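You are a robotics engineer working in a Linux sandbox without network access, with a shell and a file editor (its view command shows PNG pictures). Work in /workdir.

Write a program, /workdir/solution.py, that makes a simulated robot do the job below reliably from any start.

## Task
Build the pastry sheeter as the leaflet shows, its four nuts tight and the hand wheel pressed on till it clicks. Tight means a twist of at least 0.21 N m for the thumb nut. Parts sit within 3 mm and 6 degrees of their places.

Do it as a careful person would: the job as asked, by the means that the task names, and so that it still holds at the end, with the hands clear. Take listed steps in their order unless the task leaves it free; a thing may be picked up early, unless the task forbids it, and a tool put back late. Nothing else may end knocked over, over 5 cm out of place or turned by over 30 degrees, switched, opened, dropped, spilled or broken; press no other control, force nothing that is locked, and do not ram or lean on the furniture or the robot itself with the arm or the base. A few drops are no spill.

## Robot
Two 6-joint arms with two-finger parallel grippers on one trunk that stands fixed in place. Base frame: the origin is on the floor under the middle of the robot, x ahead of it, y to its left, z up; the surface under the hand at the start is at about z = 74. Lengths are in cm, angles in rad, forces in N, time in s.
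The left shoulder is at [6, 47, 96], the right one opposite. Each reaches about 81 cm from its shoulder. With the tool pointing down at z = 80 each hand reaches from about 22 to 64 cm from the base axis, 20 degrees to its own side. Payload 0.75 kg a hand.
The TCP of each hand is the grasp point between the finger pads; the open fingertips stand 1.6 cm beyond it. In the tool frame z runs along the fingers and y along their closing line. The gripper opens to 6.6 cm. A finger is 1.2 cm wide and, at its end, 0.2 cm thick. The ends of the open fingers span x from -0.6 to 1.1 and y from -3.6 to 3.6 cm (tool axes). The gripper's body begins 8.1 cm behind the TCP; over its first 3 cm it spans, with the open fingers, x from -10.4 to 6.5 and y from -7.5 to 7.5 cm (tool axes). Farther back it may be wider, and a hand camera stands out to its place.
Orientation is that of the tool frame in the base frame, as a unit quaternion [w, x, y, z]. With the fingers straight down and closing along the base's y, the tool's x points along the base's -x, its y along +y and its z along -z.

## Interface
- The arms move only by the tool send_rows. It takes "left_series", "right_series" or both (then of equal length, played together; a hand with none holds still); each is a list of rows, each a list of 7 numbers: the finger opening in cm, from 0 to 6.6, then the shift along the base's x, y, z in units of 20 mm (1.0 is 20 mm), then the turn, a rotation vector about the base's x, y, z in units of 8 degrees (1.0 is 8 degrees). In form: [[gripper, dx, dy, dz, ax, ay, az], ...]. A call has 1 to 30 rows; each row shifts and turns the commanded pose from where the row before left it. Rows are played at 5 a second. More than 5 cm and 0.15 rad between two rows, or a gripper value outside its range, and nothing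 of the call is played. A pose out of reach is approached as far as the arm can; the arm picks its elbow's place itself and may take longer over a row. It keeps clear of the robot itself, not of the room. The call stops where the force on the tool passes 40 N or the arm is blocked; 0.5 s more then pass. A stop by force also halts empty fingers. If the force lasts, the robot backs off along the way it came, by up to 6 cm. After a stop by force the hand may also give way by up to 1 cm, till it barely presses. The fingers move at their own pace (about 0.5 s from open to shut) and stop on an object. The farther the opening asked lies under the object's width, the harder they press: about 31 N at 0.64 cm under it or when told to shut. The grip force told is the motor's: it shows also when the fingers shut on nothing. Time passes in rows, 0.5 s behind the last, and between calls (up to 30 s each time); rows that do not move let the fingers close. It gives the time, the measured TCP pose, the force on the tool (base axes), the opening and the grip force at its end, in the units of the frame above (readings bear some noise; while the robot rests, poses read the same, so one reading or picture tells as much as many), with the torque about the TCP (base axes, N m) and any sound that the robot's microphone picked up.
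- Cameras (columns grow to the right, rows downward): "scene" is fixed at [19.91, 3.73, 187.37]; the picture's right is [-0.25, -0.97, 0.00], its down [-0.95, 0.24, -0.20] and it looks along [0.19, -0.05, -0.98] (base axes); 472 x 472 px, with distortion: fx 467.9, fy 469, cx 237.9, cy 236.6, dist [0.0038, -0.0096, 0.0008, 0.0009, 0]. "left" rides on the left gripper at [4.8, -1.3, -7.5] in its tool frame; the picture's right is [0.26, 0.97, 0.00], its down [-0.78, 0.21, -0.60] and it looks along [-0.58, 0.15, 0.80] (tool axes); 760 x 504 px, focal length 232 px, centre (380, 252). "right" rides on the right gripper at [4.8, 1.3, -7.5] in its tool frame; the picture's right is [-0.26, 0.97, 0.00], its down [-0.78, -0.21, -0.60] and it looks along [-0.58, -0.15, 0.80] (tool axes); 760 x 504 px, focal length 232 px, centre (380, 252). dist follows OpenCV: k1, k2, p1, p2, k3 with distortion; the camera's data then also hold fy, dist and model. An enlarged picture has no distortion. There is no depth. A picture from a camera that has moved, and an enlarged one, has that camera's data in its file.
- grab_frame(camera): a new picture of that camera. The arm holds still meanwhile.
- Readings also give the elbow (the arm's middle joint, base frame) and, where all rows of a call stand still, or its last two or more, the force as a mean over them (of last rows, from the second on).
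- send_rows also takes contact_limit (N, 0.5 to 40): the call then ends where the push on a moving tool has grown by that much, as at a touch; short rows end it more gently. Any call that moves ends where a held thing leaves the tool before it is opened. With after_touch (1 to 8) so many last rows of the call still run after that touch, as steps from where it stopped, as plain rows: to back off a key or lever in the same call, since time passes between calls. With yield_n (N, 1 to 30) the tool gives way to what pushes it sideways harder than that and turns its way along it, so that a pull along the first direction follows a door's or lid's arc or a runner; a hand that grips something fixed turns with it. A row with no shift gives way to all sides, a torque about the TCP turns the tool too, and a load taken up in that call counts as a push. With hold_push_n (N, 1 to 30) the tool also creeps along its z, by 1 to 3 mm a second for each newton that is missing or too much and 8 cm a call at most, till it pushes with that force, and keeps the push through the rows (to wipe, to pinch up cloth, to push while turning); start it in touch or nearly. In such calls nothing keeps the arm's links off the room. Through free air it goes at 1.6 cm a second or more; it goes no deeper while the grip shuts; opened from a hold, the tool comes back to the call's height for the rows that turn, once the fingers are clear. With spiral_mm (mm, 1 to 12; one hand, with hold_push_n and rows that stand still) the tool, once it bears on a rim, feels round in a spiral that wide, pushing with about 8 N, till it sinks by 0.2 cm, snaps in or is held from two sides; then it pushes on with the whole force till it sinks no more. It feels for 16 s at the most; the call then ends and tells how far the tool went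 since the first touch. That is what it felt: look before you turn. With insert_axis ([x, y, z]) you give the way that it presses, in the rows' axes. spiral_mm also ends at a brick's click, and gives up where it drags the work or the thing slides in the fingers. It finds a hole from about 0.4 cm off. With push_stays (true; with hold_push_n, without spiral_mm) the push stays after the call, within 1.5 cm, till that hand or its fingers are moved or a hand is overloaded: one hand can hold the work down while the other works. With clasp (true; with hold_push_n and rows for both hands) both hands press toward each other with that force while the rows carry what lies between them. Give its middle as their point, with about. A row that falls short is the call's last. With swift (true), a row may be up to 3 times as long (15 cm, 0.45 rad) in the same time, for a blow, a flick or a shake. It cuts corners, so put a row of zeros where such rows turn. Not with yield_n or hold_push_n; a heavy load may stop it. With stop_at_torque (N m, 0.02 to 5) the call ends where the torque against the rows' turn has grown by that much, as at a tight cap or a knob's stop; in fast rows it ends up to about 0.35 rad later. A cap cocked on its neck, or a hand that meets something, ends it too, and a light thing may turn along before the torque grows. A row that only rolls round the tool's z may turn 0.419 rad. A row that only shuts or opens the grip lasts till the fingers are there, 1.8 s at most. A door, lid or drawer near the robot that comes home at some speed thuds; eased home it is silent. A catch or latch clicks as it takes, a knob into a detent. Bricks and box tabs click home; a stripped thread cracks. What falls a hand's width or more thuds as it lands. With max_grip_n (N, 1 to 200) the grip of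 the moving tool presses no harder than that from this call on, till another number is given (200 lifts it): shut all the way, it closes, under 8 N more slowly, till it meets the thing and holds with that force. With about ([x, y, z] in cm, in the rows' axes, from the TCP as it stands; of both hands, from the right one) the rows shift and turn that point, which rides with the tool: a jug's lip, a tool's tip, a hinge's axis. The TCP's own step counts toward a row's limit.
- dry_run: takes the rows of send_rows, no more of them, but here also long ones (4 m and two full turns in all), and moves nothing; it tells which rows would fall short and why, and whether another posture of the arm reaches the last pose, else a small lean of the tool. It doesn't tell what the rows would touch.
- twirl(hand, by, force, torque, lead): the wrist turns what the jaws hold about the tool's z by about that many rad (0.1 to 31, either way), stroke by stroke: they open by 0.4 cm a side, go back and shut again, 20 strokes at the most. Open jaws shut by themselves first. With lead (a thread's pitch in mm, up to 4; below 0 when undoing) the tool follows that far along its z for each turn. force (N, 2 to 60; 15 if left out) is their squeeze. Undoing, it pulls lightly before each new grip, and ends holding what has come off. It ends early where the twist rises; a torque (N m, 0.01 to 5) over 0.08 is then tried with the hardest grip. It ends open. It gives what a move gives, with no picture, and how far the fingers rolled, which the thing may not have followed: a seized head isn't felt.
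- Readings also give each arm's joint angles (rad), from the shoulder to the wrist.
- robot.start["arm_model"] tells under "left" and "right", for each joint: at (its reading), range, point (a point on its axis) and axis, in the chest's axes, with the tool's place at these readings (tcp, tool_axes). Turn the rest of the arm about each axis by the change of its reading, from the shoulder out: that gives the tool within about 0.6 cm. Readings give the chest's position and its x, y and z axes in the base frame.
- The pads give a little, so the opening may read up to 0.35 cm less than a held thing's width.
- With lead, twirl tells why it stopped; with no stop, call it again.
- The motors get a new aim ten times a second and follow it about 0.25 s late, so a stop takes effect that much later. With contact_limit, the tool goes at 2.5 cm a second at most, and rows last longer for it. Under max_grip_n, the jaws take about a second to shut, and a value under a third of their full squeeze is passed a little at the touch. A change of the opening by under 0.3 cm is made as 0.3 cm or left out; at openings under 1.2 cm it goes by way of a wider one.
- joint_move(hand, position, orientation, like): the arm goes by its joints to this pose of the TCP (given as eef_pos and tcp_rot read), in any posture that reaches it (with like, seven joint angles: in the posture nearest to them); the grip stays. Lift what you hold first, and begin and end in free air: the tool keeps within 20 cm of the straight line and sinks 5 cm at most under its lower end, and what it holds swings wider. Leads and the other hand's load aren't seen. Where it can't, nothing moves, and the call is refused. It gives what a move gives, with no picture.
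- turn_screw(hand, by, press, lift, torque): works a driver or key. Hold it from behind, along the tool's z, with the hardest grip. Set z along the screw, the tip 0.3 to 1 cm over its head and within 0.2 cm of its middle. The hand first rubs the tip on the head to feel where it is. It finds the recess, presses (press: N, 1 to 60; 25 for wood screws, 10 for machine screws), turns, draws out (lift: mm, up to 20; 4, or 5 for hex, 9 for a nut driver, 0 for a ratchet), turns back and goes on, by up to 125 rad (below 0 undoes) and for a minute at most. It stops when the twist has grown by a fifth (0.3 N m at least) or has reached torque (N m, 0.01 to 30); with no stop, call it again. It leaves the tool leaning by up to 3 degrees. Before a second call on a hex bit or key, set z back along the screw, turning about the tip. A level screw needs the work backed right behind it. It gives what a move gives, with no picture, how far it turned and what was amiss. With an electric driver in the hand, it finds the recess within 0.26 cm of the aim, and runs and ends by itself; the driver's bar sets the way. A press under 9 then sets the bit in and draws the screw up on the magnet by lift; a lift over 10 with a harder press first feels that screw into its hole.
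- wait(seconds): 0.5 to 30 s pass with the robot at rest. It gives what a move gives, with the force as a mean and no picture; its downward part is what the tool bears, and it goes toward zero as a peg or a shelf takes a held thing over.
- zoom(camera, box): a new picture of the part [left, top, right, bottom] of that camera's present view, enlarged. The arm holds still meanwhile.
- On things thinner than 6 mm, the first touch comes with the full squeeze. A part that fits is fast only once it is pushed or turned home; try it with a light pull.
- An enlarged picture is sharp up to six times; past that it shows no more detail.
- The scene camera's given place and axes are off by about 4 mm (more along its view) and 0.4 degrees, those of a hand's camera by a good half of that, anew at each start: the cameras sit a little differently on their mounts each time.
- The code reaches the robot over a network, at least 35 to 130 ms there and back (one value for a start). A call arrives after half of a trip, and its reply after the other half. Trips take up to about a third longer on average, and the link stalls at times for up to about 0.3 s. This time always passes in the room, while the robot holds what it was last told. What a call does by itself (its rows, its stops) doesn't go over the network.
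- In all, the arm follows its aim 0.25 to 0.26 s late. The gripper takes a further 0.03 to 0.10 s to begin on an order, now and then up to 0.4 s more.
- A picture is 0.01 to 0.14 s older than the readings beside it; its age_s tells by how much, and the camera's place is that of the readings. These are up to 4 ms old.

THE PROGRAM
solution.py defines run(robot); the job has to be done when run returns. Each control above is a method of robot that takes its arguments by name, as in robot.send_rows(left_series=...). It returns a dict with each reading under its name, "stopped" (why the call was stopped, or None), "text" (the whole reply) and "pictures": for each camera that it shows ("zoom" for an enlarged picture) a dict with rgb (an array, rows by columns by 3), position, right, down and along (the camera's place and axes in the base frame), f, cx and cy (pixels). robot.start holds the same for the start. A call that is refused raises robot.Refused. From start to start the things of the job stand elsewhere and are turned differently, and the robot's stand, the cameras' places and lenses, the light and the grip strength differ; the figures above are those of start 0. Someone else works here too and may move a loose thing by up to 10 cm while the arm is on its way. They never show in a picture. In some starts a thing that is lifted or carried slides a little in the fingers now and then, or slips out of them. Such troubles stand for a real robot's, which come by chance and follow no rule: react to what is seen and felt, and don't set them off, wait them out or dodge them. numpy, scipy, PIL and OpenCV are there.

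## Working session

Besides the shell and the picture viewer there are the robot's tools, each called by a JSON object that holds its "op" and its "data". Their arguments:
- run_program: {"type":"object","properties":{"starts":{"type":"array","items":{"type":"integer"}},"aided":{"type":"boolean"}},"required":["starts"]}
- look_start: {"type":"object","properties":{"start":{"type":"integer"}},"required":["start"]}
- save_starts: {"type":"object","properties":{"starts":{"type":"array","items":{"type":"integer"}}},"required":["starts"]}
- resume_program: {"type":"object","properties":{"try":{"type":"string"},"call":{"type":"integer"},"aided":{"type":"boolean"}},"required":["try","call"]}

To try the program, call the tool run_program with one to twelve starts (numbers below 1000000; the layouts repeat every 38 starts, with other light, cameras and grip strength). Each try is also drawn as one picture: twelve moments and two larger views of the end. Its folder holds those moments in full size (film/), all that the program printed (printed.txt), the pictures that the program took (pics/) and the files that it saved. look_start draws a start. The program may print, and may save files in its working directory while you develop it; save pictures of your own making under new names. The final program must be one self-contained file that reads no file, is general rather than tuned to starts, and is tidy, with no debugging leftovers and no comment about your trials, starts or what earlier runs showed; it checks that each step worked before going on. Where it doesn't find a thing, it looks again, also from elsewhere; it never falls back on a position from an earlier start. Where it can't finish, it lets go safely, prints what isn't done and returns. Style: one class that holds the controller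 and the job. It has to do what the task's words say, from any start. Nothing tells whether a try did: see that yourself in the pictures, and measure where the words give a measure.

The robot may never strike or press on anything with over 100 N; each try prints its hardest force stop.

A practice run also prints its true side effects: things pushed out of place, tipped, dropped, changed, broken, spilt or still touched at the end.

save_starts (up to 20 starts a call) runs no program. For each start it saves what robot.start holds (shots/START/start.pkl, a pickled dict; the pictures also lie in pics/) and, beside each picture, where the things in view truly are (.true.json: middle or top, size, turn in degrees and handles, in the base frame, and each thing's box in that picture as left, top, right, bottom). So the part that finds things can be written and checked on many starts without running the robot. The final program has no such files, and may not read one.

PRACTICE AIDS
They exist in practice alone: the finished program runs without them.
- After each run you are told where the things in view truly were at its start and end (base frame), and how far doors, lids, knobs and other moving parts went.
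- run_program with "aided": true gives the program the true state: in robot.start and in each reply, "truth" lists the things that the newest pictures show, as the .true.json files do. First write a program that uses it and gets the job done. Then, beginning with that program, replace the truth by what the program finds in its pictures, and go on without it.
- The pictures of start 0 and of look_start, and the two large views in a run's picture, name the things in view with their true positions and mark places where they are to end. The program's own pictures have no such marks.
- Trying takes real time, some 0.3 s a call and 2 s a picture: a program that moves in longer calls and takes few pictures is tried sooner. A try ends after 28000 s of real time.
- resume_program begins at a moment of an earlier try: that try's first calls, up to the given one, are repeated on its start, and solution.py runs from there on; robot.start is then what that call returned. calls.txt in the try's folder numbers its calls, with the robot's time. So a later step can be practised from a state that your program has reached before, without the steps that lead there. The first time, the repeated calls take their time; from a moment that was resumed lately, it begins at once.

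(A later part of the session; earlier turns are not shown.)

```bash
cd /workdir && ls src dev && wc -l src/*.py && cat mk.sh && cat dev/main_quick.py && cat dev/main_flow.py
```

```text
dev:
Ts.pkl
__pycache__
armfit.py
ba.py
calib.py
diag.py
diag2.py
diag3.py
dr.py
e.py
ev.sh
exp.py
fitall.py
fits.pkl
fric.py
gm.py
job.py
job_old.py
kin.py
lay.py
lg.sh
main_drop.py
main_flow.py
main_quick.py
maps.py
meas.py
meas2.py
mo.py
mo2.py
mock.py
mock_all.txt
models.py
mom.py
mont.py
mv.py
nutfit.py
nutfit2.py
nutlib.py
parts.py
probe_self.py
resume_wheel.txt
scen.py
scores.py
slips.py
src_ctx6
src_ctx7
src_ctx8
src_ctx9
sub.py
t1.py
t_k.py
t_mom.py
t_nut.py
t_str.py
tfind.py
tplan.py
tw2.py
views.py
vis.py
wfit.py
wheel
wrap.py

src:
a_geometry.py
b_sheeter.py
c_vision.py
d_planning.py
e_motion.py
f_looking.py
g_choosing.py
h_job.py
   290 src/a_geometry.py
   183 src/b_sheeter.py
   384 src/c_vision.py
   244 src/d_planning.py
   215 src/e_motion.py
   317 src/f_looking.py
    93 src/g_choosing.py
   495 src/h_job.py
  2221 total
#!/bin/sh
cat /workdir/src/[a-z]_*.py > /workdir/dev/job.py
import os; os.environ['OMP_NUM_THREADS']=os.environ['OPENBLAS_NUM_THREADS']='1'
import sys; sys.path.insert(0,'/workdir/dev')
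from wrap import *
CAP[0]=35
class Off(Dev):
    def settle(s,hand,goal,*a,**k):
        if sys._getframe(1).f_code.co_name=='insert' and os.getcwd().endswith(OFF): goal=lifted(goal,0.4,s.base[:3,0]); s.log('INJECT offset')
        super().settle(hand,goal,*a,**k)
OFF=('start20','start25')
def run(robot):
    s,resumed=begin(robot); s.__class__=Off
    try:
        s.get_ready(); s.persist(s.fetch_ahead)
        for seat in SEATS[:13]+SEATS[17:]+SEATS[13:17]: s.persist(s.mount,seat)
        save(s,'end'); s.log('DONE cpu %.0f'%time.process_time())
    except Exception: traceback.print_exc(file=sys.stdout); s.log('FAILED cpu %.0f'%time.process_time())
import os; os.environ['OMP_NUM_THREADS']=os.environ['OPENBLAS_NUM_THREADS']='1'
import sys; sys.path.insert(0,'/workdir/dev')
from wrap import *
def run(robot):
    s,resumed=begin(robot)
    if resumed: s.get_ready=s.fetch_ahead=lambda:None
    try: s.build(); save(s,'end'); s.log('DONE cpu %.0f'%time.process_time())
    except Exception: traceback.print_exc(file=sys.stdout); s.log('FAILED cpu %.0f'%time.process_time())
```

```bash
cd /workdir && cat src/e_motion.py
```

```text
class Sheeter:
    """The controller of both arms and the job that they do."""

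    def __init__(self, robot):
        self.robot, self.reading = robot, robot.start
        self.hands = [self.new_hand(side) for side in SHOULDER]
        self.base, self.parts, self.stands = None, [], []
        self.bare = self.scenery = np.zeros(GROUND.shape[:2], bool)
        self.scene_error, self.misses, self.lost, self.knocked = np.eye(4), [], {}, False
        self.lenses = {camera: Record(focal=picture["f"], centre=np.array([picture["cx"], picture["cy"]]),
                                      size=np.array(picture["rgb"].shape[1::-1]))
                       for camera, picture in robot.start["pictures"].items()}

    def new_hand(self, side):
        hand = Record(side=side, offsets=np.zeros(6), skew=np.eye(4), opening=WIDEST, far_edge=FAR_EDGE,
                      floor=np.full(GROUND.shape[:2], TABLE), strength=FULL_MOMENT, way_out=UP, part=None, grasp=None,
                      sightings=[], stops=0)
        hand.aim = self.joints(hand)
        hand.mount = inverse(tool_at(side, hand.aim)) @ camera_pose(self.reading["pictures"][side])
        return hand

    # ------------------------------------------------------------ moving

    def joints(self, hand):
        """The joint angles, made finer by the other readings."""
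        side, reading = hand.side, self.reading
        rough = np.delete(reading[side + "_joint angles"], 2) * JOINT_SIGNS[side]
        trials = rough + 1e-5 * np.eye(7, 6, -1)
        elbow, _, tool = arm_frames(side, trials)
        rotation = Rotation.from_quat(np.roll(reading[side + "_tcp_rot"], -1)).as_matrix()
        misfit = np.c_[(tool[:, :3, 3] - reading[side + "_eef_pos"]) / 0.012,
                       (elbow[:, :3, 3] - reading[side + "_elbow"]) / 0.015,
                       (tool[:, :3, :3] - rotation).reshape(7, 9) / 0.0012, (trials - rough) / 0.0008]
        return rough - np.linalg.lstsq((misfit[1:] - misfit[0]).T / 1e-5, misfit[0], rcond=None)[0]

    def tool(self, hand):
        """Where the tool truly is."""
        return tool_at(hand.side, self.joints(hand) + hand.offsets)

    def posture(self, hand, tool, limit=FULL_STRETCH + 0.4):
        return joints_for(hand.side, tool, limit)[0] - hand.offsets

    def width(self, hand):
        return self.reading[hand.side + "_grip_width"]

    def send(self, hand, aims, **options):
        """Command the joint angles, one row each.  A stop raises RuntimeError."""
        for first in range(0, len(aims), 30):
            batch = np.array([hand.aim, *aims[first:first + 30]])
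            tools = tool_at(hand.side, batch)
            steps = [step_between(a, b) for a, b in zip(tools, tools[1:])]
            rows = [np.r_[hand.opening, step[3:] / 2, np.degrees(step[:3]) / 8].tolist() for step in steps]
            self.reading = self.robot.send_rows(**{hand.side + "_series": rows}, **options)
            hand.aim = batch[-1]
            hand.stops = hand.stops + 1 if re.search("force|blocked", self.reading["stopped"] or "") else 0
            self.knocked |= hand.stops > 0
            short = re.search(r"short by ([\d.]+) cm and ([\d.]+) rad", self.reading["text"])
            if self.reading["stopped"] or short and float(short[1]) + 8 * float(short[2]) > 0.5:
                hand.aim = self.joints(hand)
                raise RuntimeError(self.reading["stopped"] or f"the {hand.side} arm fell short")

    def seek(self, hand, way, force=6):
        """Press against the way out and feel round in a spiral until the held part sinks."""
        self.reading = self.robot.send_rows(**{hand.side + "_series": [[hand.opening, 0, 0, 0, 0, 0, 0]] * 2},
                                            hold_push_n=force, spiral_mm=4, insert_axis=(-way).tolist())
        hand.aim = self.joints(hand)

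    def thrust(self, hand, force):
        """Press for a moment, each joint bearing just its share of the force so that none strains against another."""
        joints = self.joints(hand)
        tips = tool_at(hand.side, joints + 1e-5 * np.eye(7, 6, -1))[:, :3, 3]
        give = (tips[1:] - tips[0]) / 1e-3 @ force / STIFFNESS
        idle = joints + joint_play(joints, 0.0)[0]
        shares = np.interp(np.arange(13), (0, 5, 8, 12), (0, 1, 1, 0))
        with suppress(RuntimeError):
            self.send(hand, [*np.linspace(hand.aim, idle, 3)[1:], *(idle + np.outer(shares, give))])

    def set_jaws(self, hand, opening, force=200):
        if opening != hand.opening:
            hand.opening = float(min(opening, WIDEST))
            self.send(hand, [hand.aim] * 2, max_grip_n=force)

    def follow(self, hand, postures, pace=4.0, learn=False):
        """Go through the postures at pace cm a row, leading each joint's command by its friction."""
        here, aims = self.joints(hand), [hand.aim]
        for goal in postures:
            sense = np.sign(goal - here) * (np.abs(goal - here) * JOINT_LEVERS > 0.025)
            here = np.where(sense, goal, here)
            middle, half = joint_play(here, hand.part.kind.mass if hand.part else 0.0)
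            fine = np.linspace(aims[-1], here + middle + sense * half, 41)
            tools = tool_at(hand.side, fine)
            change = np.abs(fine[1] - fine[0])
            effort = np.maximum.reduce([
                length(np.diff(tools[:, :3, 3], axis=0), axis=1) / pace,
                length(np.diff(tools[:, :3, :3], axis=0), axis=(1, 2)) / np.sqrt(2) / min(0.14, pace / 8),
                change[1:3].max() / np.interp(fine[1:, 2], (0.6, 1.0, 1.4), (0.02, 0.05, 0.15)),
                np.full(40, change.max() / 0.2 + 1e-9)])
            spent = np.r_[0, np.cumsum(effort)]
            shares = np.interp(np.linspace(0, spent[-1], int(spent[-1]) + 2)[1:], spent, np.linspace(0, 1, 41))
            aims += list(fine[0] + np.outer(shares, fine[-1] - fine[0]))
        self.send(hand, aims[1:] + [aims[-1]])
        if learn:
            hand.aim = hand.aim - 0.6 * np.clip(here - self.joints(hand), -0.5 / JOINT_LEVERS, 0.5 / JOINT_LEVERS)

    def overtaxed(self, hand):
        """Whether the shoulder may be too weak to raise the held part at this reach."""
        return bool(hand.part) and moments(self.joints(hand), hand.part.kind.mass)[0] > SAFE_MOMENT

    def eased(self, hand, goal):
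        """A goal that is not meant to lift, sunk and tilted a little so that an overtaxed shoulder need not rise."""
        if not self.overtaxed(hand) or (goal - self.tool(hand))[2, 3] > 1.5:
            return goal
        axis = np.cross(UP, goal[:3, 3] - SHOULDER[hand.side])
        goals = np.array([nudged(goal, step) for step in np.linspace(0, np.r_[0.04 * axis / length(axis), -0.4 * UP], 30)])
        return goals[min(np.sum(self.posture(hand, goals)[:, 1] < self.joints(hand)[1]), len(goals) - 1)]

    def slide(self, hand, goal, pace=1.0, learn=False):
        """Move the tool in a straight line."""
        start = self.tool(hand)
        step = step_between(start, self.eased(hand, goal))
        count = int(max(length(step[3:]) / pace, length(step[:3]) / 0.1)) + 1
        tools = np.array([nudged(start, step * k / count) for k in range(1, count + 1)])
        self.follow(hand, self.posture(hand, tools), pace * 2.5, learn)

    def settle(self, hand, goal, tolerance=0.08, way=UP):
        """Slide to a pose in free air and correct until the readings agree, across the way above all."""
        for _ in range(5):
            error = step_between(self.tool(hand), self.eased(hand, goal))
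            if max(length(np.cross(error[3:], way)), length(error[3:]) / 2.5, 8 * length(error[:3])) < tolerance:
                break
            self.slide(hand, goal, 0.8, learn=True)

    def standing(self, stands=True, without=()):
        """Shapes and poses of all that is known to stand on the table."""
        things = [(part.kind.shape, part.pose) for part in self.parts
                  if not self.holder(part) and all(part is not other for other in without)]
        return things + self.stands * stands + ([] if self.base is None else [(BASE.shape, self.base)])

    def world(self, hand=None, without=()):
        """All that stands in the way; for a given hand, the other hand does too."""
        others = [(self.hand_shape(other), self.tool(other)) for other in self.hands if hand and other is not hand]
        return join(sketch(), *(moved(*thing) for thing in self.standing(without=without) + others))

    def holder(self, part):
        return next((hand for hand in self.hands if hand.part is part), None)

    def held_pose(self, hand):
        return self.tool(hand) @ inverse(hand.grasp.pose)

    def hand_shape(self, hand):
        shape = gripper(round(max(hand.opening, self.width(hand)), 1))
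        return join(shape, moved(hand.part.kind.shape, inverse(hand.grasp.pose))) if hand.part else shape

    def travel(self, hand, goal, margin=2.0):
        """Go to a tool pose by the lowest way that keeps clear of everything: up, across, and down.

        A hand that is hemmed in first draws back, along its fingers or towards its shoulder.
        """
        start, shape, world = self.tool(hand), self.hand_shape(hand), self.world(hand)
        ends = clearance(shape, np.array([start, goal]), world, margin)

        def gap(postures):
            tools = tool_at(hand.side, postures + hand.offsets)
            return min(clearance(shape, tools[k:k + 6], world, margin).min() for k in range(0, len(tools), 6))

        def climb(tool, level, back=np.zeros(3)):
            rise = max(level - tool[2, 3] - back[2], 0)
            tools = lifted(tool, np.linspace(0, 1, int(length(back) / 2.5) + 1), back)
            tools = np.r_[tools[:-1], lifted(tools[-1], np.linspace(0, rise, int(np.ceil(rise / 3)) + 1))]
            return self.posture(hand, tools, max(58.0, joints_for(hand.side, tool)[1]))

        best, home = Record(spare=-np.inf), (SHOULDER[hand.side] - start[:3, 3]) * (0.15, 0.15, 0)
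        for back, level in product((np.zeros(3), -7 * start[:3, 2], home), (0, 84, 88, 92, 96, 100, 105, 112)):
            up, down = climb(start, level, back), climb(goal, level)
            across = np.linspace(up[-1], down[-1], int((np.abs(up[-1] - down[-1]) * JOINT_LEVERS).sum() / 2.5) + 2)
            spare = min(gap(across) - 0.9 * margin, gap(up) - 0.7 * ends[0] + 0.3, gap(down) - 0.7 * ends[1] + 0.3)
            if spare > best.spare + 0.05:
                best = Record(spare=spare, legs=(up[1:], across[-1:], down[-2::-1]))
            if spare >= 0 or level == 112 and best.spare > -0.4 * margin:
                break
        if best.spare < 0.2 - 0.9 * margin:
            raise RuntimeError(f"the {hand.side} arm has no clear way")
        for leg in best.legs:
            if len(leg):
                self.follow(hand, leg, 3.5 if hand.part else 4.5)

    def parking(self, hand):
        inward = -np.sign(SHOULDER[hand.side][1])
        return shift(*SHOULDER[hand.side]) @ turn(2, 80 * inward) @ shift(24, 0, 5) @ FINGERS_DOWN

    def park(self, hand):
        """Fold the arm over the robot's own platform, out of the way and out of the picture."""
        if apart(self.tool(hand), self.parking(hand))[0] > 6:
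            self.travel(hand, self.parking(hand), 3.0)

    def take_command(self, hand, lowest):
        """Send a hand in free air to a pose near its own, so that its commanded pose is known."""
        tool = self.tool(hand)
        aim = self.posture(hand, lifted(tool, max(lowest - tool[2, 3], 0.5)), 57.0)
        tool = tool_at(hand.side, aim)
        quaternion = np.roll(Rotation.from_matrix(tool[:3, :3]).as_quat(), 1)
        try:
            self.reading = self.robot.joint_move(hand=hand.side, position=tool[:3, 3].tolist(),
                                                 orientation=quaternion.tolist())
            hand.aim = aim
        except self.robot.Refused:
            print(f"the {hand.side} arm stays where it is")

    def wake(self):
        for hand in self.hands:
            self.take_command(hand, 103.0)
        for hand in self.hands:
            self.park(hand)
```

```bash
cd /workdir && cat src/h_job.py
```

```text
    # ------------------------------------------------------------ handling a part

    def make_room(self, hand):
        for other in self.hands:
            if other is not hand and not other.part:
                self.park(other)

    def lose(self, part, why):
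        """Forget a part that is not where it should be."""
        self.misses.append((part.kind.name, part.pose[:2, 3]))
        if not part.unsure or part.kind.name not in self.lost:
            self.lost[part.kind.name] = part.pose[:2, 3]
        self.forget(part)
        raise RuntimeError(f"the {part.kind.name} {why}")

    def sight(self, hand, part, span):
        """Measure a part that rests, or that the other hand holds, from close by."""
        view, shape = self.close_view(hand, part, span + 0.7), part.kind.shape
        if self.holder(part):
            found = locate(view, shape, part.pose[None], span, doubt(2, 0.4))
            if found.score < part.kind.sure - 0.08:
                raise RuntimeError(f"the {part.kind.name} is not to be seen in the other hand")
        else:
            headings = (0,) if span < 2 else range(0, 360, 12) if part.kind is WHEEL else (0, -6, 6)
            found = locate(view, shape, poses_round(part.pose, headings), span, ANYHOW if part.stray else LEVEL)
            if span > 2 and (part.unsure or part.stray and found.score < part.kind.sure + 0.05):
                middle, found.score = carry(part.pose, shape.bounds[:1, :3])[0], found.score + 0.04
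                other = self.make_out(view, part.kind, middle, 3.0, [part], [found] * part.unsure)
                if other.score > max(found.score, part.kind.sure + 0.05):
                    found, part.stray = other, True
            if found.score < part.kind.sure - (0 if span > 2 else 0.06):
                self.lose(part, "is not where it was")
        if span >= 1 and part.stray:
            found.pose = tell_apart(view, part.kind, found)
        part.pose = min(found.pose @ part.kind.alike, key=lambda pose: apart(pose, part.pose)[1])
        part.unsure, part.doubt = False, 0.0

    def grips(self, hand, grasp):
        return max(grasp.width - 0.6 if grasp.square is None else 0, 0.5) < self.width(hand) < grasp.width + 0.6

    def feel(self, hand):
        """Measure how the part lies in the fingers."""
        part, grasp = hand.part, hand.grasp
        if not self.grips(hand, grasp):
            raise RuntimeError(f"the {part.kind.name} is not in the fingers")
        part.pose = self.held_pose(hand)
        holds = inverse(np.array([grasp.pose] + [grasp.square] * (grasp.square is not None)))
        for span, tilts, margin in ((0.9, [0, -7, 7], 0.04), (2.5, range(-35, 36, 7), 0), (2.5, range(-98, 99, 7), -0.06)):
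            poses = self.tool(hand) @ shift(*PAD) @ turn(1, tilts)[:, None] @ shift(*-PAD) @ holds
            corners = carry(poses, part.kind.shape.corners).reshape(-1, 3)
            view = self.aimed_at(self.hand_view(hand, corners, span + 0.3), part)
            prior = doubt((0.8, 6, 0.8), (0.6, 0.1, 0.6), view.tool) if grasp.square is None else doubt(10, 0.6)
            found = locate(view, part.kind.shape, poses.reshape(-1, 4, 4), span, prior, view.tool[:3, ::2].T)
            if found.score > part.kind.sure + margin:
                hand.grasp = Record(**{**vars(grasp), "pose": inverse(found.pose) @ view.tool, "cost": 0.0})
                part.pose = found.pose
                return
        raise RuntimeError(f"the {part.kind.name} lies oddly in the fingers")

    def pick(self, hand, part, pose, grasp):
        """Take a part from where it rests, or from the other hand; pose is the one that the grasp refers to.

        If the part lies otherwise than was thought, it is left for a new choice of grasp.
        """
        part.pose, giver = pose, self.holder(part)
        way = -(pose @ grasp.pose)[:3, 2] if giver else UP
        self.make_room(hand)
        self.set_jaws(hand, spread_for(grasp, 1.2))
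        self.travel(hand, lifted(pose @ grasp.pose, 5.0, way))
        hand.way_out = way
        self.sight(hand, part, 1.0 if giver else 3.0)
        if not giver and (self.claim_seat(part) or (np.array(apart(pose, part.pose)) > (1.5, 8)).any()):
            return
        if apart(pose, part.pose)[1] > 90:
            giver.grasp.pose, giver.grasp.final = inverse(part.pose) @ self.tool(giver), False
            raise RuntimeError(f"the {part.kind.name} is the other way round")
        self.slide(hand, lifted(part.pose @ grasp.pose, 2.6, way), learn=True)
        self.sight(hand, part, 0.6)
        tool = part.pose @ grasp.pose
        self.settle(hand, lifted(tool, 2.0, way), 0.12, way)
        self.slide(hand, lifted(tool, 0.5, way))
        if apart(self.tool(hand), tool)[0] > 1.1:
            raise RuntimeError(f"the fingers do not get round the {part.kind.name}")
        self.settle(hand, tool, 0.1, way)
        if grasp.sink:
            self.slide(hand, lifted(tool, -grasp.sink))
        self.set_jaws(hand, 0.0)
        if not self.grips(hand, grasp):
            self.set_jaws(hand, spread_for(grasp, 1.2))
            if not giver:
                self.lose(part, "was not between the fingers")
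            raise RuntimeError(f"the fingers missed the {part.kind.name}")
        hand.part, hand.grasp = part, Record(**{**vars(grasp), "pose": inverse(part.pose) @ self.tool(hand)})
        hand.way_out = UP
        if giver:
            self.let_go(giver, -self.tool(giver)[:3, 2], 5.0, 1.2)
        else:
            self.lift(hand)
        self.feel(hand)

    def lift(self, hand):
        """Raise the part that has just been gripped.  What the arm cannot raise from there is left lying."""
        start, moment = self.tool(hand), moments(self.joints(hand), hand.part.kind.mass)[0]
        self.slide(hand, lifted(start, 3.0), 1.5)
        if self.height_over(hand, start) < 1.0 and moment > SAFE_MOMENT - 1:
            hand.strength = moment - 1
            self.slide(hand, start)
            self.let_go(hand, UP, 4.0, 1.2)
            raise RuntimeError(f"the {hand.side} arm is too weak at this reach")

    def let_go(self, hand, way, rise, slack):
        tool, grasp = self.tool(hand), hand.grasp
        hand.part = hand.grasp = None
        self.set_jaws(hand, spread_for(grasp, slack))
        self.slide(hand, lifted(tool, rise, way), 1.5)

    def set_down(self, hand, spot, measure=True):
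        """Put the held part on the table."""
        self.make_room(hand)
        part, pose = hand.part, spot.pose
        self.travel(hand, lifted(pose @ hand.grasp.pose, 3.0))
        if measure:
            self.feel(hand)
        tool = lifted(pose @ hand.grasp.pose, max(spot.fall - 0.3, 0))
        self.slide(hand, lifted(tool, 0.6), learn=measure)
        self.slide(hand, lifted(tool, 0.05))
        part.pose, part.unsure = pose, not (measure and hand.grasp.final)
        part.stray = part.unsure or pose[2, 2] < 0.9
        part.relays += 1
        self.let_go(hand, UP, 4.0, 0.6)

    def put_away(self, hand, measure=True):
        """Put the held part on the table, as upright as its grasp allows."""
        way = approach(hand, hand.grasp, self.resting_site(hand.part))
        if way.pose is None:
            raise RuntimeError(f"the {hand.part.kind.name} cannot be put down")
        self.set_down(hand, way, measure)

    def nudge(self, part):
        """Push a part that cannot be gripped where it lies with the fingertips."""
        push = self.plan_nudge(part)
        if push is None:
            self.lose(part, "is out of reach")
        hand = push.hand
        self.make_room(hand)
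        self.set_jaws(hand, 0.0)
        self.travel(hand, lifted(push.tool, 3.0))
        self.settle(hand, lifted(push.tool, 2.0), 0.2)
        self.slide(hand, lifted(push.tool, 0.5))
        self.settle(hand, push.tool, 0.1)
        self.slide(hand, lifted(push.tool, push.touch + push.distance, push.way), 0.5)
        part.pose, part.relays = lifted(part.pose, push.distance, push.way), part.relays + 1
        part.stray, part.unsure, part.doubt = True, True, 3.0
        self.slide(hand, lifted(self.tool(hand), 4.0, UP - 0.15 * push.way))

    def hand_over(self, hand, meeting):
        self.make_room(hand)
        self.travel(hand, meeting.pose @ hand.grasp.pose)
        self.feel(hand)
        hand.part.relays += 1
        self.pick(meeting.taker, hand.part, hand.part.pose @ meeting.turn, meeting.take)

    # ------------------------------------------------------------ mounting a part

    def line_up(self, hand, seat):
        """Bring the held part to just before its seat; returns the tool's pose for the part seated, and the fall."""
        self.make_room(hand)
        place = seat_site(seat, self.base, self.world())
        way = approach(hand, hand.grasp, place)
        if way.pose is None:
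            raise RuntimeError(f"the {seat.kind.name} cannot be brought to its seat")
        local = inverse(self.base) @ way.pose
        self.travel(hand, lifted(way.pose @ hand.grasp.pose @ shift(0, way.aside, 0), seat.entry + 1.5, place.way))
        hand.way_out = place.way
        for _ in range(3):
            base = self.sight_base(hand, 0.3, doubt((0.05, 0.05, 0.06), 0.025))
            if base.score < 0.2 and base.seen > 100:
                self.knocked = True
                raise RuntimeError("the base is not where it was")
            self.feel(hand)
            tool = (base.pose if base.seen > 50 else self.base) @ local @ hand.grasp.pose
            error = step_between(self.tool(hand), tool)
            self.slide(hand, lifted(tool, seat.entry + 0.8, place.way), learn=True)
            if length(np.cross(error[3:], place.way)) < 0.4 and length(error[:3]) < 0.04:
                break
        self.settle(hand, lifted(tool, seat.entry + 0.25, place.way), way=place.way)
        return tool, way.fall

    def height_over(self, hand, tool):
        return (self.tool(hand) - tool)[:3, 3] @ hand.way_out

    def lower(self, hand, tool, seat, end):
        """Move the held part along its pins to a height over its seat, feeling for the holes where it bears.

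        A part that had to be felt in, or that is small enough to give way in the fingers, is then looked at.
        """
        part, seated, searches = hand.part, tool @ inverse(hand.grasp.pose), 0
        while self.height_over(hand, tool) > end + 0.2:
            height = self.height_over(hand, tool)
            goal = max(height - (0.9 if height > seat.entry - 2 else 2.5), end - 0.1)
            self.slide(hand, lifted(tool, goal), 0.6)
            if self.height_over(hand, tool) > goal + 0.3:
                if self.height_over(hand, tool) < min(end + 0.8, seat.fall + 0.3):
                    break
                if searches == 3:
                    raise RuntimeError(f"the {part.kind.name} does not go on")
                self.seek(hand, UP)
                searches += 1
        if searches or part.kind is NUT:
            self.feel(hand)
            miss = step_between(seated, part.pose)
            if length(miss[3:5]) > (0.25 if part.kind is NUT else 0.45) or miss[5] > max(seat.entry - 0.25, 0.35):
                raise RuntimeError(f"the {part.kind.name} has missed its pins")

    def insert(self, hand, seat):
        """Lower the held part over its pins, and let go.  If it slips out just there, it may still be seated."""
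        part, pose = hand.part, self.base @ seat.pose
        try:
            tool, fall = self.line_up(hand, seat)
            self.lower(hand, tool, seat, fall)
            if seat.kind is LONG_ROLLER:
                self.settle(hand, lifted(tool, fall))
        except RuntimeError:
            if self.width(hand) > 0.5 or length((self.held_pose(hand) - pose)[:2, 3]) > 0.7:
                raise
        rise = max(4.0, seat.entry + 1 + (pose - self.held_pose(hand))[2, 3])
        part.pose, part.seat = pose, seat
        self.let_go(hand, UP, rise, 0.6)
        self.check_seated(hand, part)

    def clicked(self):
        return re.search(r"heard:.*(snap|click)", self.reading["text"])

    def press_on(self, hand, seat):
        """Push the held wheel onto the axle until it clicks, and try it with a light pull."""
        tool, _ = self.line_up(hand, seat)
        wheel, way = hand.part, hand.way_out
        self.slide(hand, lifted(tool, seat.entry - 0.3, way), 0.6)
        for force in (10, 20, 26, 30, 30):
            self.seek(hand, way, force if self.height_over(hand, tool) < seat.entry - 0.6 else 10)
            if not self.clicked() and self.height_over(hand, tool) < 0.7:
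                self.thrust(hand, -min(force + 10, 35) * way)
            if self.clicked():
                break
            if length(np.cross(step_between(tool, self.tool(hand))[3:], way)) > 0.8:
                raise RuntimeError("the hand wheel has missed the axle")
        else:
            raise RuntimeError("the hand wheel does not click")
        self.slide(hand, lifted(self.tool(hand), np.clip(-self.height_over(hand, tool), 0.1, 0.3), way))
        self.feel(hand)
        wheel.seat, wheel.fast = seat, True
        self.let_go(hand, -self.tool(hand)[:3, 2], 4.0, 0.6)

    def claim_seat(self, part):
        """Count a loose part as mounted if it lies on a seat."""
        for seat in self.open_seats(part.kind):
            if self.is_on(seat, part.pose):
                part.pose, part.seat = self.base @ seat.pose, seat
        return part.seat

    def check_seated(self, hand, part):
        """A part that is not seen to lie on its seat counts as loose again, and is looked at once more."""
        seat, shape = part.seat, part.kind.shape
        poses = lifted(part.pose, np.arange(0, seat.entry + 0.5, 0.5))
        for afar in (False, True):
            if afar:
                self.look_from_above(hand, part.pose[:3, 3], 3 * shape.bounds[0, 3])
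            view = self.aimed_at(self.hand_view(hand, carry(poses[[0, -1]], shape.corners).reshape(-1, 3)), part)
            found = max(self.fit_on(view, seat), locate(view, shape, poses, 0.3, doubt(3, 0.4)),
                        key=lambda found: found.score)
            if found.score >= part.kind.sure:
                break
        else:
            self.lose(part, "is not to be seen on its seat")
        if not self.is_on(seat, found.pose, 0.4):
            part.pose, part.seat, part.stray, part.doubt = found.pose, None, True, 3.0 * (found.score < 0.65)

    def coax(self, part, seat):
        """Set the fingertips on a part that has caught just over its seat, and draw it towards its lower end."""
        rest, top = self.base @ seat.pose, part.kind.shape.corners[:16, 2].max()
        spot = frame(rest[:3, :3], part.pose[:3, 3] + top * UP)
        place = site(NUT, spot[None], self.world(without=[part]), (0.0,))
        touches = grasps([(x, 0, 0.7) for x in (-1.6, 1.6)], 1.4, leans=range(-30, 31, 10))
        way = least(next(ways(hand, touches, [place]), None) for hand in self.hands)
        if way is None:
            self.lose(part, "is out of reach")
        hand, tool = way.hand, spot @ way.grasp.pose
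        self.make_room(hand)
        self.set_jaws(hand, way.grasp.width)
        self.travel(hand, lifted(tool, 2.0))
        self.settle(hand, lifted(tool, 1.0), 0.15)
        self.slide(hand, lifted(tool, -0.7), 0.6)
        self.slide(hand, lifted(lifted(tool, -0.7), -1.2 * np.sign(part.pose[2, 0]), part.pose[:3, 0]), 0.4)
        self.slide(hand, lifted(tool, seat.entry + 1), 1.5)
        part.pose, part.seat = rest, seat
        self.check_seated(hand, part)

    def mount(self, seat):
        """Bring a part to its seat, by way of another grasp if need be."""
        for _ in range(14):
            held = [hand.part for hand in self.hands if hand.part]
            if not (held or self.part_on(seat)):
                self.search(seat.kind)
            if self.part_on(seat):
                return
            parts = [part for part in self.loose() if part.kind is seat.kind]
            parts = held or [part for part in parts if part.stray] or parts
            plan = self.plan(parts, seat) if parts[0].kind is seat.kind else None
            if plan is None and not held and parts[0].relays < 5:
                plan = least(self.picks(parts[0], self.world(), 1, self.resting_site(parts[0])))
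            if plan is None and held:
                self.put_away(self.holder(held[0]))
            elif plan is None and length((parts[0].pose - self.base @ seat.pose)[:2, 3]) < 1.5:
                self.coax(parts[0], seat)
            elif plan is None:
                self.nudge(parts[0])
            elif not held:
                self.pick(plan.hand, plan.part, plan.pose, plan.grasp)
            elif plan.meeting and plan.meeting.taker:
                self.hand_over(plan.hand, plan.meeting)
            elif plan.meeting:
                self.set_down(plan.hand, plan.meeting)
            elif seat.kind is WHEEL:
                self.press_on(plan.hand, seat)
            else:
                self.insert(plan.hand, seat)
        raise RuntimeError(f"the {seat.kind.name} does not get to its place")

    def fetch_ahead(self):
        """Bring nearer the parts that the growing machine would put out of reach."""
        for part in self.loose():
            seat = [seat for seat in SEATS if seat.kind is part.kind][-1]
            later = machine_before(seat, self.base)
            if part.kind.stand or self.pick_cost(part, later) <= self.pick_cost(part, self.world()) + 4:
                continue
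            for _ in range(4):
                plan = self.plan([part], seat, ahead=True)
                if plan and self.holder(part):
                    self.set_down(plan.hand, plan.meeting)
                    break
                if plan:
                    self.pick(plan.hand, part, plan.pose, plan.grasp)
            if self.holder(part):
                self.put_away(self.holder(part))

    # ------------------------------------------------------------ tightening a nut

    def thread_left(self, hand, nut):
        """Measure a nut on its post; returns how far it has still to go."""
        foot = self.base @ lifted(nut.seat.pose, -THREAD_LENGTH)
        found = locate(self.close_view(hand, nut), NUT.shape, lifted(foot, np.arange(0, 1.5, 0.3)), 0.3,
                       doubt((3, 3, 20), (0.1, 0.1, 1)))
        if found.score < 0.3:
            self.lose(nut, "is not on its post")
        nut.pose = shift(*found.pose[:2, 3], max(found.pose[2, 3], foot[2, 3]))
        return nut.pose[2, 3] - foot[2, 3]

    def swing(self, stroke, nut, start, end):
        """Move the hand about the nut's axis between two angles of a stroke, following the thread."""
        angles = np.linspace(start, end, int(abs(end - start) / 0.28) + 2)[1:]
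        tools = nut.pose @ spin(2, -angles) @ stroke.grasp
        tools[:, 2, 3] -= PITCH * angles / (2 * np.pi)
        self.follow(stroke.hand, self.posture(stroke.hand, tools))

    def screw(self, stroke, nut, twists, step):
        """Turn the gripped nut through a stroke, noting the twists, until it is tight or the fingers slip on it.

        Returns the angle and the highest twist that was reached, over the wrist's own friction.
        """
        hand, angle, peak = stroke.hand, 0.0, 0.0
        while angle < stroke.arc and peak < TIGHT:
            idle = np.clip(np.median(twists[:20]), 0.02, 0.12)
            goal = min(angle + (0.1 if max(twists[-3:]) > idle + 0.12 else step), stroke.arc)
            self.swing(stroke, nut, angle, goal)
            angle, tool = goal, self.tool(hand)
            twists.append(tool[:3, 2] @ self.reading[hand.side + "_wrist_torque"] / tool[2, 2])
            peak = max(peak, np.mean(twists[-stroke.samples:]) - idle)
            if length((tool @ inverse(stroke.grasp) - nut.pose)[:2, 3]) > 0.4:
                break
        return angle, peak

    def tighten(self, nut):
        """Run a nut down its thread, stroke by stroke, until it is tight."""
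        foot = shift(*nut.pose[:2, 3], TABLE + THREAD_FOOT)
        nut.pose, twists = lifted(foot, THREAD_LENGTH), [0.08]
        world = self.world(without=[nut])
        stroke = max((best_stroke(hand, foot, world) for hand in self.hands), key=lambda stroke: stroke.worth)
        if not stroke.worth:
            raise RuntimeError("no hand can turn the nut")
        hand, near_misses = stroke.hand, 0
        self.make_room(hand)
        self.set_jaws(hand, NUT_OPENING)
        self.travel(hand, lifted(nut.pose @ stroke.grasp, 3.0))
        left = self.thread_left(hand, nut)
        self.settle(hand, lifted(nut.pose @ stroke.grasp, 1.8), 0.15)
        for _ in range(int(70 / stroke.arc)):
            self.settle(hand, nut.pose @ stroke.grasp, 0.12)
            self.set_jaws(hand, 0.0, 32)
            angle, peak = self.screw(stroke, nut, twists, 1.1 if left > 0.36 else 0.4)
            self.set_jaws(hand, NUT_OPENING)
            left = self.thread_left(hand, nut)
            near_misses += peak > LEAST_TIGHT and left < 0.28
            if left < 0.28 and (peak >= TIGHT or near_misses >= 3):
                nut.fast = True
                self.slide(hand, lifted(self.tool(hand), 4.0), 1.5)
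                return
            self.swing(stroke, nut, angle, 0.0)
        raise RuntimeError("a thumb nut does not get tight")

    # ------------------------------------------------------------ the job

    def recover(self):
        """Let go of what is stuck, draw the hands back, take stock of what they hold, and look at everything again."""
        for hand in self.hands:
            if hand.part and (self.width(hand) < 0.5 or hand.stops > 2):
                self.lost[hand.part.kind.name] = self.held_pose(hand)[:2, 3]
                self.forget(hand.part)
                hand.part = hand.grasp = None
            if not (hand.part or hand.opening):
                self.set_jaws(hand, self.width(hand) + 1.2)
        for hand in sorted(self.hands, key=lambda hand: bool(hand.part)):
            if self.tool(hand)[2, 3] < 98:
                self.slide(hand, lifted(self.tool(hand), 4.0, hand.way_out))
            hand.way_out = UP
        for hand in self.hands:
            try:
                if hand.part:
                    self.feel(hand)
            except RuntimeError:
                self.put_away(hand, measure=False)
        if not any(self.overtaxed(hand) for hand in self.hands):
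            if self.parts:
                self.survey()
            for hand in self.hands:
                self.take_command(hand, TABLE)

    def persist(self, step, *arguments):
        """Do a step, and try again after each trouble."""
        for attempt in range(12):
            try:
                if attempt:
                    self.recover()
                return step(*arguments)
            except (RuntimeError, ValueError, self.robot.Refused) as trouble:
                reason = trouble
                print("Trouble:", reason)
        raise RuntimeError(reason)

    def part_on(self, seat):
        return next((part for part in self.parts if part.seat is seat), None)

    def done(self, seat):
        return self.part_on(seat) and (seat.kind is not NUT or self.part_on(seat).fast)

    def complete(self, seat):
        self.mount(seat)
        if not self.done(seat):
            self.tighten(self.part_on(seat))

    def get_ready(self):
        self.base, self.parts = None, []
        self.wake()
        self.find_base()
        self.calibrate()
        self.survey()
        self.map_scenery()

    def empty_hands(self):
        for hand in self.hands:
            if hand.part:
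                self.put_away(hand, measure=False)

    def stand_back(self):
        self.empty_hands()
        for hand in self.hands:
            self.park(hand)

    def build(self):
        try:
            self.persist(self.get_ready)
            self.persist(self.fetch_ahead)
            for seat in SEATS:
                self.persist(self.complete, seat)
            print("The sheeter is built.")
        except (RuntimeError, LookupError) as trouble:
            print(f"Giving up: {trouble}.  Not done:", ", ".join(s.kind.name for s in SEATS if not self.done(s)))
            with suppress(RuntimeError):
                self.recover()
        with suppress(RuntimeError):
            self.persist(self.stand_back)


def run(robot):
    Sheeter(robot).build()
```

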